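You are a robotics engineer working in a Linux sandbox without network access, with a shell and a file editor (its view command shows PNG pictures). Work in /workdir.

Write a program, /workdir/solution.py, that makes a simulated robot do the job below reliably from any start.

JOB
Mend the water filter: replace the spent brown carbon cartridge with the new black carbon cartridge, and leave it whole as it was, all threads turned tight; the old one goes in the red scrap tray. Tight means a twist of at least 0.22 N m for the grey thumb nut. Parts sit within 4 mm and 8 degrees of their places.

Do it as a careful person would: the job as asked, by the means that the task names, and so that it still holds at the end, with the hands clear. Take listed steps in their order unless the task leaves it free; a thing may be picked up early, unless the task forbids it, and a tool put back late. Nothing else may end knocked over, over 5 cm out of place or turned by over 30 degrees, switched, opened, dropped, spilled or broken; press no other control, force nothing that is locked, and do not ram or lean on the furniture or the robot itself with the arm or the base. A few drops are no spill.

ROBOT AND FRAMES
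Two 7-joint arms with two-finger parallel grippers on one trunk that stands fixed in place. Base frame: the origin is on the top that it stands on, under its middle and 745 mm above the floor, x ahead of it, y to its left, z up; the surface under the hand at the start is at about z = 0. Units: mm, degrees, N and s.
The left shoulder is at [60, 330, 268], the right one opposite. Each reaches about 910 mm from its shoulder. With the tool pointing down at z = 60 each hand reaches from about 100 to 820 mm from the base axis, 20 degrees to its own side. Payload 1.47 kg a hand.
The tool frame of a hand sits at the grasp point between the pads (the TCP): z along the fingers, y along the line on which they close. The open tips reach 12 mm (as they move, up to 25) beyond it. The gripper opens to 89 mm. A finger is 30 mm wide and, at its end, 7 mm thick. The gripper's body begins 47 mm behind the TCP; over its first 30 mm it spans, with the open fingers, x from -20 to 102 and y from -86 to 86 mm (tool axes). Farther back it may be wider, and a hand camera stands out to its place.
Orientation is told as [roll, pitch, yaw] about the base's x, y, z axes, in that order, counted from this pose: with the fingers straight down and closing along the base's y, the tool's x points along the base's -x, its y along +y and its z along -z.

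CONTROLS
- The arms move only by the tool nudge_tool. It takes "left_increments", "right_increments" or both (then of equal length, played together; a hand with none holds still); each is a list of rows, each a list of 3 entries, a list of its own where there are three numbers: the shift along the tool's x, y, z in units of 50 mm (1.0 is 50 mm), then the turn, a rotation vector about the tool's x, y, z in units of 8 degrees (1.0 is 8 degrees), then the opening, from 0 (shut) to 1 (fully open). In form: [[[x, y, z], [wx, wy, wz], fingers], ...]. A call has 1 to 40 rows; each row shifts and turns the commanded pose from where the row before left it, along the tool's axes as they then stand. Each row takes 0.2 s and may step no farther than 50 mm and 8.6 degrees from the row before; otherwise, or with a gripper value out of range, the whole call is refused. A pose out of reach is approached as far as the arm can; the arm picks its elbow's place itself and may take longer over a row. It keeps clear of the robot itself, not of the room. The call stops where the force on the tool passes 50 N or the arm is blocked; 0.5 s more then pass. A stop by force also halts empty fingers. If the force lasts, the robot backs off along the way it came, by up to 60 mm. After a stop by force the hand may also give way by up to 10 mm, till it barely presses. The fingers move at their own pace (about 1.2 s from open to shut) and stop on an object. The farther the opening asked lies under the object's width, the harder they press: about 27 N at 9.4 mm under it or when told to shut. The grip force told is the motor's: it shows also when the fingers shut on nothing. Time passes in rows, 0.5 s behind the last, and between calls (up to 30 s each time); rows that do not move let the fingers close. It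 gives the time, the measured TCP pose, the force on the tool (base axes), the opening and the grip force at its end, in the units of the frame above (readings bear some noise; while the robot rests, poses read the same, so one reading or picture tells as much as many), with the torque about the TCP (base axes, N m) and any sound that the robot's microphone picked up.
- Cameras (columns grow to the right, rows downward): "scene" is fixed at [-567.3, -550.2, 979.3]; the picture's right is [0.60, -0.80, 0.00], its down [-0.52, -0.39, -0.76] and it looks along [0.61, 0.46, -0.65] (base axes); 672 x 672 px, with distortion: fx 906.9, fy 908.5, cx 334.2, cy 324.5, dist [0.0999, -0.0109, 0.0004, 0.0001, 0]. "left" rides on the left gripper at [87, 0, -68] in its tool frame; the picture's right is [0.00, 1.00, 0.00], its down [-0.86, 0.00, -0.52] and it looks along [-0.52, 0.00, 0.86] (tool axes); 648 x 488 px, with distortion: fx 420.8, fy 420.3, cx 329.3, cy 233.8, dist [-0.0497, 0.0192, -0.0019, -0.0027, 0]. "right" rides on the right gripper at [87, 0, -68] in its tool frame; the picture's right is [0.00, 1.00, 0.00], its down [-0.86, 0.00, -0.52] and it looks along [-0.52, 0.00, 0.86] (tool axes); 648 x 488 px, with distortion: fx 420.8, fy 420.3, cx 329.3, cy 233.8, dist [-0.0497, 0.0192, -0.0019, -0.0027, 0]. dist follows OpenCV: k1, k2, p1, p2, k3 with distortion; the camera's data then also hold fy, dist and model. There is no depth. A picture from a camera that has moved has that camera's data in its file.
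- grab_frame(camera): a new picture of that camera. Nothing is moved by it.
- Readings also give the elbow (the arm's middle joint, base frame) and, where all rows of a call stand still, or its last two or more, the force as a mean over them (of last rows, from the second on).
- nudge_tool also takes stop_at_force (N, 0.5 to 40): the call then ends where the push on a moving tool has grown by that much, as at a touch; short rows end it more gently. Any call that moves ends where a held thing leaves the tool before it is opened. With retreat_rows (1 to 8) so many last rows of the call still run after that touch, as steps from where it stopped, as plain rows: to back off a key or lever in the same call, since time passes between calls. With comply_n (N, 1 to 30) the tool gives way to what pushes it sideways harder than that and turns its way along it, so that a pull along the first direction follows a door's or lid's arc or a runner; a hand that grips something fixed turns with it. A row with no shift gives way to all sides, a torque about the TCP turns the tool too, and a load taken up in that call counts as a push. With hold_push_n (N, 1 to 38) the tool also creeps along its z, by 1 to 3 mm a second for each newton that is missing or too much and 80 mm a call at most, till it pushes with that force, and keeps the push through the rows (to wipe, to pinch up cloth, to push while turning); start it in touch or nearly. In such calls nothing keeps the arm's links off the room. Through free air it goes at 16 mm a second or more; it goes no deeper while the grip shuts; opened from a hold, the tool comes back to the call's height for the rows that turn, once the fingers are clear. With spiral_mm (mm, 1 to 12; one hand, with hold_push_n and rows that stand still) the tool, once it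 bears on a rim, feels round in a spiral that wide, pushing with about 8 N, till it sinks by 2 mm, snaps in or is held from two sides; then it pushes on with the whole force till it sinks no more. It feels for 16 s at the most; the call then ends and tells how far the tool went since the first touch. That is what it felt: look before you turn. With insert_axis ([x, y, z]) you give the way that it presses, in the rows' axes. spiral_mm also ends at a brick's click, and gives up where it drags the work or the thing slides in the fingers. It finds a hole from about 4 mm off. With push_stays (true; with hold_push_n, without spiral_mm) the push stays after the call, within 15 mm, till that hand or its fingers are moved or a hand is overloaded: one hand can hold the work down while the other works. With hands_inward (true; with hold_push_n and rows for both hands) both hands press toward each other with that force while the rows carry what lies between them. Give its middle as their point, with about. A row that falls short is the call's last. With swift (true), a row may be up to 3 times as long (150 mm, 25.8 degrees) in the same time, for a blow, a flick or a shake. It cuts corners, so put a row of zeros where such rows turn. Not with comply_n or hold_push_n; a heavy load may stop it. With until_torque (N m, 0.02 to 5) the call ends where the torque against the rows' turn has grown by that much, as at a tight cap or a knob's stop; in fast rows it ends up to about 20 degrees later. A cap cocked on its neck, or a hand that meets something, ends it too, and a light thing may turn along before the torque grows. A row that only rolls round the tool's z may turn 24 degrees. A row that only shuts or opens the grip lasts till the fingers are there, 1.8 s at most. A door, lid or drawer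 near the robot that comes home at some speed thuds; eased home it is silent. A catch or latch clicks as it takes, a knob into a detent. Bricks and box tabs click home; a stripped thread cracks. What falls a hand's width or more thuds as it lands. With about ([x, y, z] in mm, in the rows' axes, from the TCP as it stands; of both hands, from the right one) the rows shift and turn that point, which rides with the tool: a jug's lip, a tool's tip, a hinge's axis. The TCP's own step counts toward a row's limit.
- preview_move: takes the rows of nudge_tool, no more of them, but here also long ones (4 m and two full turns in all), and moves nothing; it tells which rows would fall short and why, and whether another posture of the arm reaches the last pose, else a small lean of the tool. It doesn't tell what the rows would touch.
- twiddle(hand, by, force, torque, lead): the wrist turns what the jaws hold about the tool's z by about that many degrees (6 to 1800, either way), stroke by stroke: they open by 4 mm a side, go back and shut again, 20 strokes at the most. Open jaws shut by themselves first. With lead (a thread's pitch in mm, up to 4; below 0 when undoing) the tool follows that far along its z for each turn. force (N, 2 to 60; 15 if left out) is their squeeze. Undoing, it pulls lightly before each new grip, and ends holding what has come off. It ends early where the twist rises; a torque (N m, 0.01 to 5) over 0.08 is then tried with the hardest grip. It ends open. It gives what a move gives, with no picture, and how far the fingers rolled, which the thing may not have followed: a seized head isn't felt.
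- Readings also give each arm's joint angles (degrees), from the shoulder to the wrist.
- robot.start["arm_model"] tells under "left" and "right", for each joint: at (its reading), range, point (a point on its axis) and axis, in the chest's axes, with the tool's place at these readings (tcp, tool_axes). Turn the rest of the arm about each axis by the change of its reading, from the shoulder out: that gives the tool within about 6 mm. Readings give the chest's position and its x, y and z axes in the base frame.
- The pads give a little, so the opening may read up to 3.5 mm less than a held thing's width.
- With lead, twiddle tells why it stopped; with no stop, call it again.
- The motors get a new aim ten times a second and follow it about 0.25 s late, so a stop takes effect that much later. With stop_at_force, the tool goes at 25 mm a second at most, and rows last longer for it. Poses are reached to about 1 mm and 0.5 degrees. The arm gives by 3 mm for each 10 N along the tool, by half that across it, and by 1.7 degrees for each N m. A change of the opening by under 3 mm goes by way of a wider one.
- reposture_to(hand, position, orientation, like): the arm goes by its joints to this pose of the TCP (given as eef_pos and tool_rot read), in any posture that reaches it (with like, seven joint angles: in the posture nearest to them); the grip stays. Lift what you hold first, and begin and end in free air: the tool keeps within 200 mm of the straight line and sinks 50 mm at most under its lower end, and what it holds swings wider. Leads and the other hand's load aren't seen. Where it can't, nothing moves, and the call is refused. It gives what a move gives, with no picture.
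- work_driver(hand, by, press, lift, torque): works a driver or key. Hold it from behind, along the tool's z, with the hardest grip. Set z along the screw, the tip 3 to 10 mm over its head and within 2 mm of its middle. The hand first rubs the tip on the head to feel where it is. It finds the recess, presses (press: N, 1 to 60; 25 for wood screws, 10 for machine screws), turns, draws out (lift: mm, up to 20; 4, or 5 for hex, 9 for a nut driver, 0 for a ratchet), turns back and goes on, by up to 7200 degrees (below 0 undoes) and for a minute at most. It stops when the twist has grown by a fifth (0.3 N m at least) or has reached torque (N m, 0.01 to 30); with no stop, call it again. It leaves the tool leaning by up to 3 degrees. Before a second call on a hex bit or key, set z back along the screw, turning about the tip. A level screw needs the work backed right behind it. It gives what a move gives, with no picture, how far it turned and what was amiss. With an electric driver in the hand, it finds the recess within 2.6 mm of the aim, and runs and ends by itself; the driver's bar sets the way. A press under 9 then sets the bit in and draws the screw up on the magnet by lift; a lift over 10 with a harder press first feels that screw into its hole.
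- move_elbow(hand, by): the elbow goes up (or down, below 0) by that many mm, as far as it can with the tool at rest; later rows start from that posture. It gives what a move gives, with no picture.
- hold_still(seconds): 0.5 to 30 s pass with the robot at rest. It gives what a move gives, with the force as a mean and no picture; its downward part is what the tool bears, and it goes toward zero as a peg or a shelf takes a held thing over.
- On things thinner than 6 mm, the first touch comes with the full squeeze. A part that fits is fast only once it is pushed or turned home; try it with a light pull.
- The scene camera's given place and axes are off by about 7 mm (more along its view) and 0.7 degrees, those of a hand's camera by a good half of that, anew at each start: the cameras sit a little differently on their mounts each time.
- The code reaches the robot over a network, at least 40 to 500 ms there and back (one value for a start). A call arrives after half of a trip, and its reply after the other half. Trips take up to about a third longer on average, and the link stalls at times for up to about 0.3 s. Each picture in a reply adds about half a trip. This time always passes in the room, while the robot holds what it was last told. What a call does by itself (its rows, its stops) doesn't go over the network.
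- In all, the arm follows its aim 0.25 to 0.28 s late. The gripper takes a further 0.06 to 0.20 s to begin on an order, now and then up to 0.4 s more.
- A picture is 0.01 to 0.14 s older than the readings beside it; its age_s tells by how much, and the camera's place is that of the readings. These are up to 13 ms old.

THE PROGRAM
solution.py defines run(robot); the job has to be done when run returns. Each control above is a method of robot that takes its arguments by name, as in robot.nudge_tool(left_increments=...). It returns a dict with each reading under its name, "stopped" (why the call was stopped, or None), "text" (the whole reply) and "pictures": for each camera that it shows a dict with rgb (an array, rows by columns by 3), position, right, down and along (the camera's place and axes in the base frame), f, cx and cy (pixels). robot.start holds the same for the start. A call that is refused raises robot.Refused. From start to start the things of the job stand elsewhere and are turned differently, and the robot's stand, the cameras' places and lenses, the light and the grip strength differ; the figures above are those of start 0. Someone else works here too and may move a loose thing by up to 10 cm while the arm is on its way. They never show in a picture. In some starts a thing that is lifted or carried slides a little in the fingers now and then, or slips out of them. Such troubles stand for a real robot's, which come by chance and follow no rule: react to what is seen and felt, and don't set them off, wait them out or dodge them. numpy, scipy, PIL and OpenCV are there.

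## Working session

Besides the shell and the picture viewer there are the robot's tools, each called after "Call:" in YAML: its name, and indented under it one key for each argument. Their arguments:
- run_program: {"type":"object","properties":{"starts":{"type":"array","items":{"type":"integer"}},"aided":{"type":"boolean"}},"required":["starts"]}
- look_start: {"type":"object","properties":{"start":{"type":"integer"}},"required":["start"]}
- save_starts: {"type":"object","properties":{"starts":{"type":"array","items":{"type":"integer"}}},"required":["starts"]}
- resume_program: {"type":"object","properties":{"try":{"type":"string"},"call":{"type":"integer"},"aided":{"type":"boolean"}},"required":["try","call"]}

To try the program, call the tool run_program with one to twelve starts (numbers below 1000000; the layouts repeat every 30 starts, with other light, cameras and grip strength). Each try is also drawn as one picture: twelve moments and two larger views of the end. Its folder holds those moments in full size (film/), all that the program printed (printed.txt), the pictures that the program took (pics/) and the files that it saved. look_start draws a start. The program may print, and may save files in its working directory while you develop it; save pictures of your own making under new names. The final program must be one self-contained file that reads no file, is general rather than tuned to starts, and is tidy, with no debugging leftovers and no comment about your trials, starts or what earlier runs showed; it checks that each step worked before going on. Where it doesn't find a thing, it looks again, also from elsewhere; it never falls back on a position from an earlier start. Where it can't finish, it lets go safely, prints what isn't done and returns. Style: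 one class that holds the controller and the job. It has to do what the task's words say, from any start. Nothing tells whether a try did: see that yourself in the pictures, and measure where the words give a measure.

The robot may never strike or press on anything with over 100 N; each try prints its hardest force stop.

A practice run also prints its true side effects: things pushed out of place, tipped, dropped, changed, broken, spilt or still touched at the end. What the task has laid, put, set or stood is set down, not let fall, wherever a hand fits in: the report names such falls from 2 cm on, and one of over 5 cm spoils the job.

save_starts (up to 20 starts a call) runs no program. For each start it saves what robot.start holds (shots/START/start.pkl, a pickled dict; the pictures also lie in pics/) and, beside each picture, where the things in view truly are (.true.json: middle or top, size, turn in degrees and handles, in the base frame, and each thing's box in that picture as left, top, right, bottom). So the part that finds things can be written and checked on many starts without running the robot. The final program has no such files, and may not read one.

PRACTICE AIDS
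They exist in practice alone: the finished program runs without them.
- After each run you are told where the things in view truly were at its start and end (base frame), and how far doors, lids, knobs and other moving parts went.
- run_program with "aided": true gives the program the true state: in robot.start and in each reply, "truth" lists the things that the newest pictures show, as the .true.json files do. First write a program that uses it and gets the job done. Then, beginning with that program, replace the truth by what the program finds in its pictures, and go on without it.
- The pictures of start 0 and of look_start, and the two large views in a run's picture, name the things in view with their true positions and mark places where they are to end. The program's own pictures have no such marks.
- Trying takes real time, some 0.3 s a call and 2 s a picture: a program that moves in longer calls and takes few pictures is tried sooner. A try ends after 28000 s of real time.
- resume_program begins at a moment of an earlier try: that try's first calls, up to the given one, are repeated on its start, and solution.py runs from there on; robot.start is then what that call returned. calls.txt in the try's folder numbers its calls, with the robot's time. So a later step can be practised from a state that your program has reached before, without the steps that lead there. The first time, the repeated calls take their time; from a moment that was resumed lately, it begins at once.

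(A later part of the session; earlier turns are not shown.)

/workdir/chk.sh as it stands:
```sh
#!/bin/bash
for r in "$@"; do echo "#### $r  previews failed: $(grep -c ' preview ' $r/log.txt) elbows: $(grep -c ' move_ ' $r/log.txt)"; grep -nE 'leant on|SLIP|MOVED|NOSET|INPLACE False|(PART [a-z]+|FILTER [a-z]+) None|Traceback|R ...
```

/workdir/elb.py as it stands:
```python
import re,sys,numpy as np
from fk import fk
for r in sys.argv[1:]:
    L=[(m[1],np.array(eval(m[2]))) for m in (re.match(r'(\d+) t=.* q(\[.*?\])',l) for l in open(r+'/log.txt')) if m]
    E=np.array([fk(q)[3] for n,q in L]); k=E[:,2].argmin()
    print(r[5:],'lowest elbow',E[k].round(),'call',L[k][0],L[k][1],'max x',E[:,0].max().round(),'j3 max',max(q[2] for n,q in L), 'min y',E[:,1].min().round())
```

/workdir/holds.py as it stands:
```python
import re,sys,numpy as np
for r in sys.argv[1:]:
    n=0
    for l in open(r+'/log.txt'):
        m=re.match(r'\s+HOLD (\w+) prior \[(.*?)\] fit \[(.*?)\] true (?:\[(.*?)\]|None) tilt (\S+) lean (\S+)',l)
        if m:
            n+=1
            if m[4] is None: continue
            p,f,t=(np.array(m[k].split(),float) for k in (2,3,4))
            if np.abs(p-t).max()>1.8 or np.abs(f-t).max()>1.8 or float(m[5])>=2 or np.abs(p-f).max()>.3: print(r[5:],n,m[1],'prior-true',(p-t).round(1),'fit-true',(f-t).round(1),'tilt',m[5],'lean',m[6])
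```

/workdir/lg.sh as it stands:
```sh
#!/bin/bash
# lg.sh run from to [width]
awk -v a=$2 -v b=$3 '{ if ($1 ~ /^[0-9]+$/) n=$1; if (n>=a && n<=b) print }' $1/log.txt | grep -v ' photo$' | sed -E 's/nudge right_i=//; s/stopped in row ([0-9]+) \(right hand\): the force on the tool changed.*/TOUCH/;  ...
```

Call:
run_program:
  starts: [44,107,52,86,48,59,34,85]
  aided: true

```text
start 44: the program ran to its end; ended at 631 s after 446 calls; force stops 0; side effects: none; picture: runs/018_start44/film.png
truly, at the start (base frame, mm): water filter base middle [199.0, 3.0, 91.0], turned -153.0 degrees; blue mineral cartridge middle [193.0, 14.0, 47.0], turned -153.0 degrees; new black carbon cartridge middle [78.0, -227.0, 15.0], turned -164.0 degrees; orange spacer disc middle [193.0, 14.0, 98.0], turned -153.0 degrees; white pleated cartridge middle [193.0, 14.0, 119.0], turned -153.0 degrees; clear filter housing middle [193.0, 14.0, 94.0], turned -153.0 degrees; grey thumb nut middle [193.0, 14.0, 163.0], turned -153.0 degrees; yellow end cap middle [193.0, 14.0, 180.0], turned -153.0 degrees; spent brown carbon cartridge middle [193.0, 14.0, 77.0], turned -153.0 degrees; purifier scrap top [266.0, 205.0, 4.0], turned -92.0 degrees; water filter leaflet middle [465.0, 68.0, 133.0], turned -89.0 degrees; red scrap tray middle [266.0, 205.0, 6.0], turned -92.0 degrees; green tray middle [281.0, -259.0, 6.0], turned -80.0 degrees
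truly, at the end (base frame, mm): water filter base middle [198.0, 5.0, 91.0], turned -156.0 degrees; blue mineral cartridge middle [193.0, 15.0, 47.0], turned -156.0 degrees; new black carbon cartridge middle [194.0, 16.0, 77.0], turned -178.0 degrees; orange spacer disc middle [192.0, 15.0, 98.0], turned -157.0 degrees; clear filter housing middle [192.0, 15.0, 94.0], turned -157.0 degrees; grey thumb nut middle [193.0, 15.0, 163.0], turned -171.0 degrees; yellow end cap middle [193.0, 15.0, 180.0], turned 174.0 degrees; purifier scrap top [266.0, 205.0, 4.0], turned -92.0 degrees; water filter leaflet middle [465.0, 68.0, 133.0], turned -89.0 degrees; red scrap tray middle [266.0, 205.0, 6.0], turned -92.0 degrees; green tray middle [281.0, -259.0, 6.0], turned -80.0 degrees
The filter is mended.

start 107: the program ran to its end; ended at 672 s after 424 calls; force stops 0; side effects: none; picture: runs/018_start107/film.png
truly, at the start (base frame, mm): water filter base middle [170.0, -38.0, 91.0], turned -63.0 degrees; blue mineral cartridge middle [160.0, -43.0, 47.0], turned -63.0 degrees; new black carbon cartridge middle [48.0, -216.0, 15.0], turned 135.0 degrees; clear filter housing middle [160.0, -43.0, 94.0], turned -63.0 degrees; grey thumb nut middle [160.0, -43.0, 163.0], turned -63.0 degrees; yellow end cap middle [160.0, -43.0, 180.0], turned -63.0 degrees; spent brown carbon cartridge middle [160.0, -43.0, 77.0], turned -63.0 degrees; purifier scrap top [220.0, 228.0, 4.0], turned -92.0 degrees; water filter leaflet middle [407.0, 21.0, 133.0], turned -88.0 degrees; green tray middle [219.0, -265.0, 6.0], turned -89.0 degrees
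truly, at the end (base frame, mm): water filter base middle [171.0, -39.0, 91.0], turned -64.0 degrees; blue mineral cartridge middle [161.0, -44.0, 47.0], turned -64.0 degrees; new black carbon cartridge middle [160.0, -43.0, 77.0], turned 69.0 degrees; orange spacer disc middle [162.0, -44.0, 98.0], turned -64.0 degrees; clear filter housing middle [161.0, -43.0, 94.0], turned -65.0 degrees; grey thumb nut middle [161.0, -44.0, 163.0], turned -78.0 degrees; yellow end cap middle [161.0, -44.0, 180.0], turned -63.0 degrees; spent brown carbon cartridge middle [239.0, 228.0, 19.0], turned -1.0 degrees; purifier scrap top [220.0, 228.0, 4.0], turned -92.0 degrees; water filter leaflet middle [407.0, 21.0, 133.0], turned -88.0 degrees; green tray middle [219.0, -265.0, 6.0], turned -89.0 degrees; red scrap tray middle [220.0, 228.0, 6.0], turned -92.0 degrees
The filter is mended.

start 52: the program ran to its end; ended at 383 s after 279 calls; force stops 0; side effects: none; picture: runs/018_start52/film.png
truly, at the start (base frame, mm): water filter base middle [193.0, -45.0, 91.0], turned -52.0 degrees; blue mineral cartridge middle [184.0, -52.0, 47.0], turned -52.0 degrees; new black carbon cartridge middle [121.0, -240.0, 15.0], turned 5.0 degrees; orange spacer disc middle [184.0, -52.0, 98.0], turned -52.0 degrees; white pleated cartridge middle [184.0, -52.0, 119.0], turned -52.0 degrees; clear filter housing middle [184.0, -52.0, 94.0], turned -52.0 degrees; grey thumb nut middle [184.0, -52.0, 163.0], turned -52.0 degrees; yellow end cap middle [184.0, -52.0, 180.0], turned -52.0 degrees; spent brown carbon cartridge middle [184.0, -52.0, 77.0], turned -52.0 degrees; purifier scrap top [266.0, 243.0, 4.0], turned -93.0 degrees; green tray middle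 [263.0, -245.0, 6.0], turned -86.0 degrees; water filter leaflet middle [463.0, -29.0, 133.0], turned -94.0 degrees; red scrap tray middle [266.0, 243.0, 6.0], turned -93.0 degrees
truly, at the end (base frame, mm): water filter base middle [193.0, -46.0, 91.0], turned -51.0 degrees; blue mineral cartridge middle [184.0, -53.0, 47.0], turned -51.0 degrees; new black carbon cartridge middle [121.0, -240.0, 15.0], turned 5.0 degrees; orange spacer disc middle [362.0, -391.0, 6.0], turned 22.0 degrees; white pleated cartridge middle [217.0, -375.0, 15.0], turned -39.0 degrees; clear filter housing middle [71.0, 104.0, 62.0], turned -5.0 degrees; grey thumb nut middle [169.0, 71.0, 7.0], turned -39.0 degrees; yellow end cap middle [264.0, 40.0, 8.0], turned -57.0 degrees; spent brown carbon cartridge middle [267.0, 241.0, 19.0], turned -152.0 degrees; purifier scrap top [266.0, 243.0, 4.0], turned -93.0 degrees; green tray middle [263.0, -245.0, 6.0], turned -86.0 degrees; water filter leaflet middle [463.0, -29.0, 133.0], turned -94.0 degrees
the orange spacer slipped out of the fingers
Stopped: the black cartridge does not come free. Not done: fit the black cartridge; fit the orange spacer; fit the white cartridge; fit the housing; fit the thumb nut; fit the end cap.

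start 86: the program ran to its end; ended at 612 s after 418 calls; force stops 0; side effects: none; picture: runs/018_start86/film.png
truly, at the start (base frame, mm): water filter base middle [174.0, 35.0, 91.0], turned -39.0 degrees; blue mineral cartridge middle [167.0, 26.0, 47.0], turned -39.0 degrees; new black carbon cartridge middle [27.0, -199.0, 15.0], turned -83.0 degrees; orange spacer disc middle [167.0, 26.0, 98.0], turned -39.0 degrees; clear filter housing middle [167.0, 26.0, 94.0], turned -39.0 degrees; grey thumb nut middle [167.0, 26.0, 163.0], turned -39.0 degrees; yellow end cap middle [167.0, 26.0, 180.0], turned -39.0 degrees; spent brown carbon cartridge middle [167.0, 26.0, 77.0], turned -39.0 degrees; purifier scrap top [211.0, 240.0, 4.0], turned -90.0 degrees; water filter leaflet middle [412.0, 127.0, 133.0], turned -85.0 degrees; red scrap tray middle [211.0, 240.0, 6.0], turned -90.0 degrees
truly, at the end (base frame, mm): water filter base middle [173.0, 35.0, 91.0], turned -38.0 degrees; blue mineral cartridge middle [166.0, 26.0, 47.0], turned -38.0 degrees; new black carbon cartridge middle [167.0, 26.0, 77.0], turned -93.0 degrees; orange spacer disc middle [166.0, 27.0, 98.0], turned -38.0 degrees; clear filter housing middle [166.0, 26.0, 94.0], turned -37.0 degrees; grey thumb nut middle [166.0, 26.0, 163.0], turned -46.0 degrees; yellow end cap middle [166.0, 26.0, 180.0], turned -33.0 degrees; spent brown carbon cartridge middle [202.0, 222.0, 19.0], turned -76.0 degrees; purifier scrap top [211.0, 240.0, 4.0], turned -90.0 degrees; water filter leaflet middle [412.0, 127.0, 133.0], turned -85.0 degrees; red scrap tray middle [211.0, 240.0, 6.0], turned -90.0 degrees; green tray middle [220.0, -194.0, 6.0], turned -96.0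 degrees
The filter is mended.

start 48: the program ran to its end; ended at 530 s after 368 calls; force stops 0; side effects: none; picture: runs/018_start48/film.png
truly, at the start (base frame, mm): water filter base middle [196.0, -6.0, 91.0], turned -53.0 degrees; blue mineral cartridge middle [187.0, -13.0, 47.0], turned -53.0 degrees; new black carbon cartridge middle [48.0, -196.0, 15.0], turned 140.0 degrees; orange spacer disc middle [187.0, -13.0, 98.0], turned -53.0 degrees; white pleated cartridge middle [187.0, -13.0, 119.0], turned -53.0 degrees; clear filter housing middle [187.0, -13.0, 94.0], turned -53.0 degrees; grey thumb nut middle [187.0, -13.0, 163.0], turned -53.0 degrees; yellow end cap middle [187.0, -13.0, 180.0], turned -53.0 degrees; spent brown carbon cartridge middle [187.0, -13.0, 77.0], turned -53.0 degrees; water filter leaflet middle [439.0, 86.0, 133.0], turned -92.0 degrees; green tray middle [228.0, -217.0, 6.0], turned -104.0 degrees; red scrap tray middle [214.0, 219.0, 6.0], turned -107.0 degrees
truly, at the end (base frame, mm): water filter base middle [196.0, -6.0, 91.0], turned -53.0 degrees; blue mineral cartridge middle [187.0, -13.0, 47.0], turned -53.0 degrees; new black carbon cartridge middle [187.0, -13.0, 77.0], turned 34.0 degrees; orange spacer disc middle [187.0, -14.0, 98.0], turned -58.0 degrees; white pleated cartridge middle [280.0, 88.0, 15.0], turned -49.0 degrees; clear filter housing middle [345.0, -327.0, 62.0], turned -75.0 degrees; grey thumb nut middle [359.0, -232.0, 7.0], turned -101.0 degrees; yellow end cap middle [136.0, 104.0, 8.0], turned 19.0 degrees; spent brown carbon cartridge middle [216.0, 218.0, 19.0], turned -147.0 degrees; water filter leaflet middle [439.0, 86.0, 133.0], turned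 -92.0 degrees; red scrap tray middle [214.0, 219.0, 6.0], turned -107.0 degrees; green tray middle [228.0, -217.0, 6.0], turned -104.0 degrees
Stopped: the fingers do not get around the white cartridge. Not done: fit the white cartridge; fit the housing; fit the thumb nut; fit the end cap.

start 59: the program ran to its end; ended at 682 s after 424 calls; force stops 0; side effects: none; picture: runs/018_start59/film.png
truly, at the start (base frame, mm): water filter base middle [197.0, -81.0, 91.0], turned -64.0 degrees; blue mineral cartridge middle [187.0, -86.0, 47.0], turned -64.0 degrees; new black carbon cartridge middle [128.0, -217.0, 15.0], turned 4.0 degrees; orange spacer disc middle [187.0, -86.0, 98.0], turned -64.0 degrees; white pleated cartridge middle [187.0, -86.0, 119.0], turned -64.0 degrees; clear filter housing middle [187.0, -86.0, 94.0], turned -64.0 degrees; grey thumb nut middle [187.0, -86.0, 163.0], turned -64.0 degrees; yellow end cap middle [187.0, -86.0, 180.0], turned -64.0 degrees; spent brown carbon cartridge middle [187.0, -86.0, 77.0], turned -64.0 degrees; purifier scrap top [261.0, 140.0, 4.0], turned -90.0 degrees; water filter leaflet middle [455.0, -63.0, 133.0], turned -88.0 degrees; red scrap tray middle [261.0, 140.0, 6.0], turned -90.0 degrees
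truly, at the end (base frame, mm): water filter base middle [197.0, -81.0, 91.0], turned -64.0 degrees; blue mineral cartridge middle [187.0, -86.0, 47.0], turned -64.0 degrees; new black carbon cartridge middle [187.0, -85.0, 77.0], turned 168.0 degrees; orange spacer disc middle [186.0, -85.0, 98.0], turned -64.0 degrees; white pleated cartridge middle [187.0, -85.0, 119.0], turned -64.0 degrees; clear filter housing middle [187.0, -86.0, 94.0], turned -65.0 degrees; grey thumb nut middle [187.0, -86.0, 163.0], turned -167.0 degrees; yellow end cap middle [187.0, -86.0, 180.0], turned -65.0 degrees; spent brown carbon cartridge middle [260.0, 140.0, 19.0], turned 100.0 degrees; water filter leaflet middle [455.0, -63.0, 133.0], turned -88.0 degrees; green tray middle [263.0, -306.0, 6.0], turned -90.0 degrees; red scrap tray middle [261.0, 140.0, 6.0], turned -90.0 degrees
The filter is mended.

start 34: the program ran to its end; ended at 494 s after 321 calls; force stops 0; side effects: none; picture: runs/018_start34/film.png
truly, at the start (base frame, mm): water filter base middle [218.0, -26.0, 91.0], turned -59.0 degrees; blue mineral cartridge middle [208.0, -31.0, 47.0], turned -59.0 degrees; new black carbon cartridge middle [162.0, -240.0, 15.0], turned -163.0 degrees; orange spacer disc middle [208.0, -31.0, 98.0], turned -59.0 degrees; white pleated cartridge middle [208.0, -31.0, 119.0], turned -59.0 degrees; clear filter housing middle [208.0, -31.0, 94.0], turned -59.0 degrees; grey thumb nut middle [208.0, -31.0, 163.0], turned -59.0 degrees; yellow end cap middle [208.0, -31.0, 180.0], turned -59.0 degrees; spent brown carbon cartridge middle [208.0, -31.0, 77.0], turned -59.0 degrees; water filter leaflet middle [498.0, 16.0, 133.0], turned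 -90.0 degrees; green tray middle [262.0, -268.0, 6.0], turned -101.0 degrees; red scrap tray middle [265.0, 175.0, 6.0], turned -116.0 degrees
truly, at the end (base frame, mm): water filter base middle [218.0, -26.0, 91.0], turned -59.0 degrees; blue mineral cartridge middle [208.0, -31.0, 47.0], turned -59.0 degrees; new black carbon cartridge middle [208.0, -32.0, 77.0], turned 119.0 degrees; orange spacer disc middle [209.0, -31.0, 98.0], turned -59.0 degrees; white pleated cartridge middle [216.0, -392.0, 15.0], turned -35.0 degrees; grey thumb nut middle [296.0, -121.0, 7.0], turned -179.0 degrees; spent brown carbon cartridge middle [265.0, 174.0, 19.0], turned 46.0 degrees; green tray middle [262.0, -268.0, 6.0], turned -101.0 degrees
Stopped: the fingers do not get around the white cartridge. Not done: fit the white cartridge; fit the housing; fit the thumb nut; fit the end cap.

start 85: the program ran to its end; ended at 535 s after 335 calls; force stops 0; side effects: none; picture: runs/018_start85/film.png
truly, at the start (base frame, mm): water filter base middle [32.0, -163.0, 91.0], turned -110.0 degrees; blue mineral cartridge middle [21.0, -159.0, 47.0], turned -110.0 degrees; new black carbon cartridge middle [196.0, -195.0, 15.0], turned 115.0 degrees; orange spacer disc middle [21.0, -159.0, 98.0], turned -110.0 degrees; white pleated cartridge middle [21.0, -159.0, 119.0], turned -110.0 degrees; clear filter housing middle [21.0, -159.0, 94.0], turned -110.0 degrees; grey thumb nut middle [21.0, -159.0, 163.0], turned -110.0 degrees; yellow end cap middle [21.0, -159.0, 180.0], turned -110.0 degrees; spent brown carbon cartridge middle [21.0, -159.0, 77.0], turned -110.0 degrees; purifier scrap top [218.0, 103.0, 4.0], turned -99.0 degrees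; water filter leaflet middle [428.0, -67.0, 133.0], turned -90.0 degrees
truly, at the end (base frame, mm): water filter base middle [32.0, -163.0, 91.0], turned -110.0 degrees; blue mineral cartridge middle [21.0, -159.0, 47.0], turned -110.0 degrees; new black carbon cartridge middle [22.0, -159.0, 77.0], turned -138.0 degrees; orange spacer disc middle [21.0, -158.0, 98.0], turned -111.0 degrees; white pleated cartridge middle [200.0, -440.0, 15.0], turned 139.0 degrees; clear filter housing middle [73.0, 103.0, 62.0], turned -175.0 degrees; grey thumb nut middle [217.0, -24.0, 7.0], turned 138.0 degrees; yellow end cap middle [168.0, -72.0, 8.0], turned 143.0 degrees; spent brown carbon cartridge middle [217.0, 105.0, 19.0], turned 127.0 degrees; purifier scrap top [218.0, 103.0, 4.0], turned -99.0 degrees; green tray middle [214.0, -311.0, 6.0], turned -94.0 degrees
Stopped: the fingers do not get around the white cartridge. Not done: fit the white cartridge; fit the housing; fit the thumb nut; fit the end cap.
```

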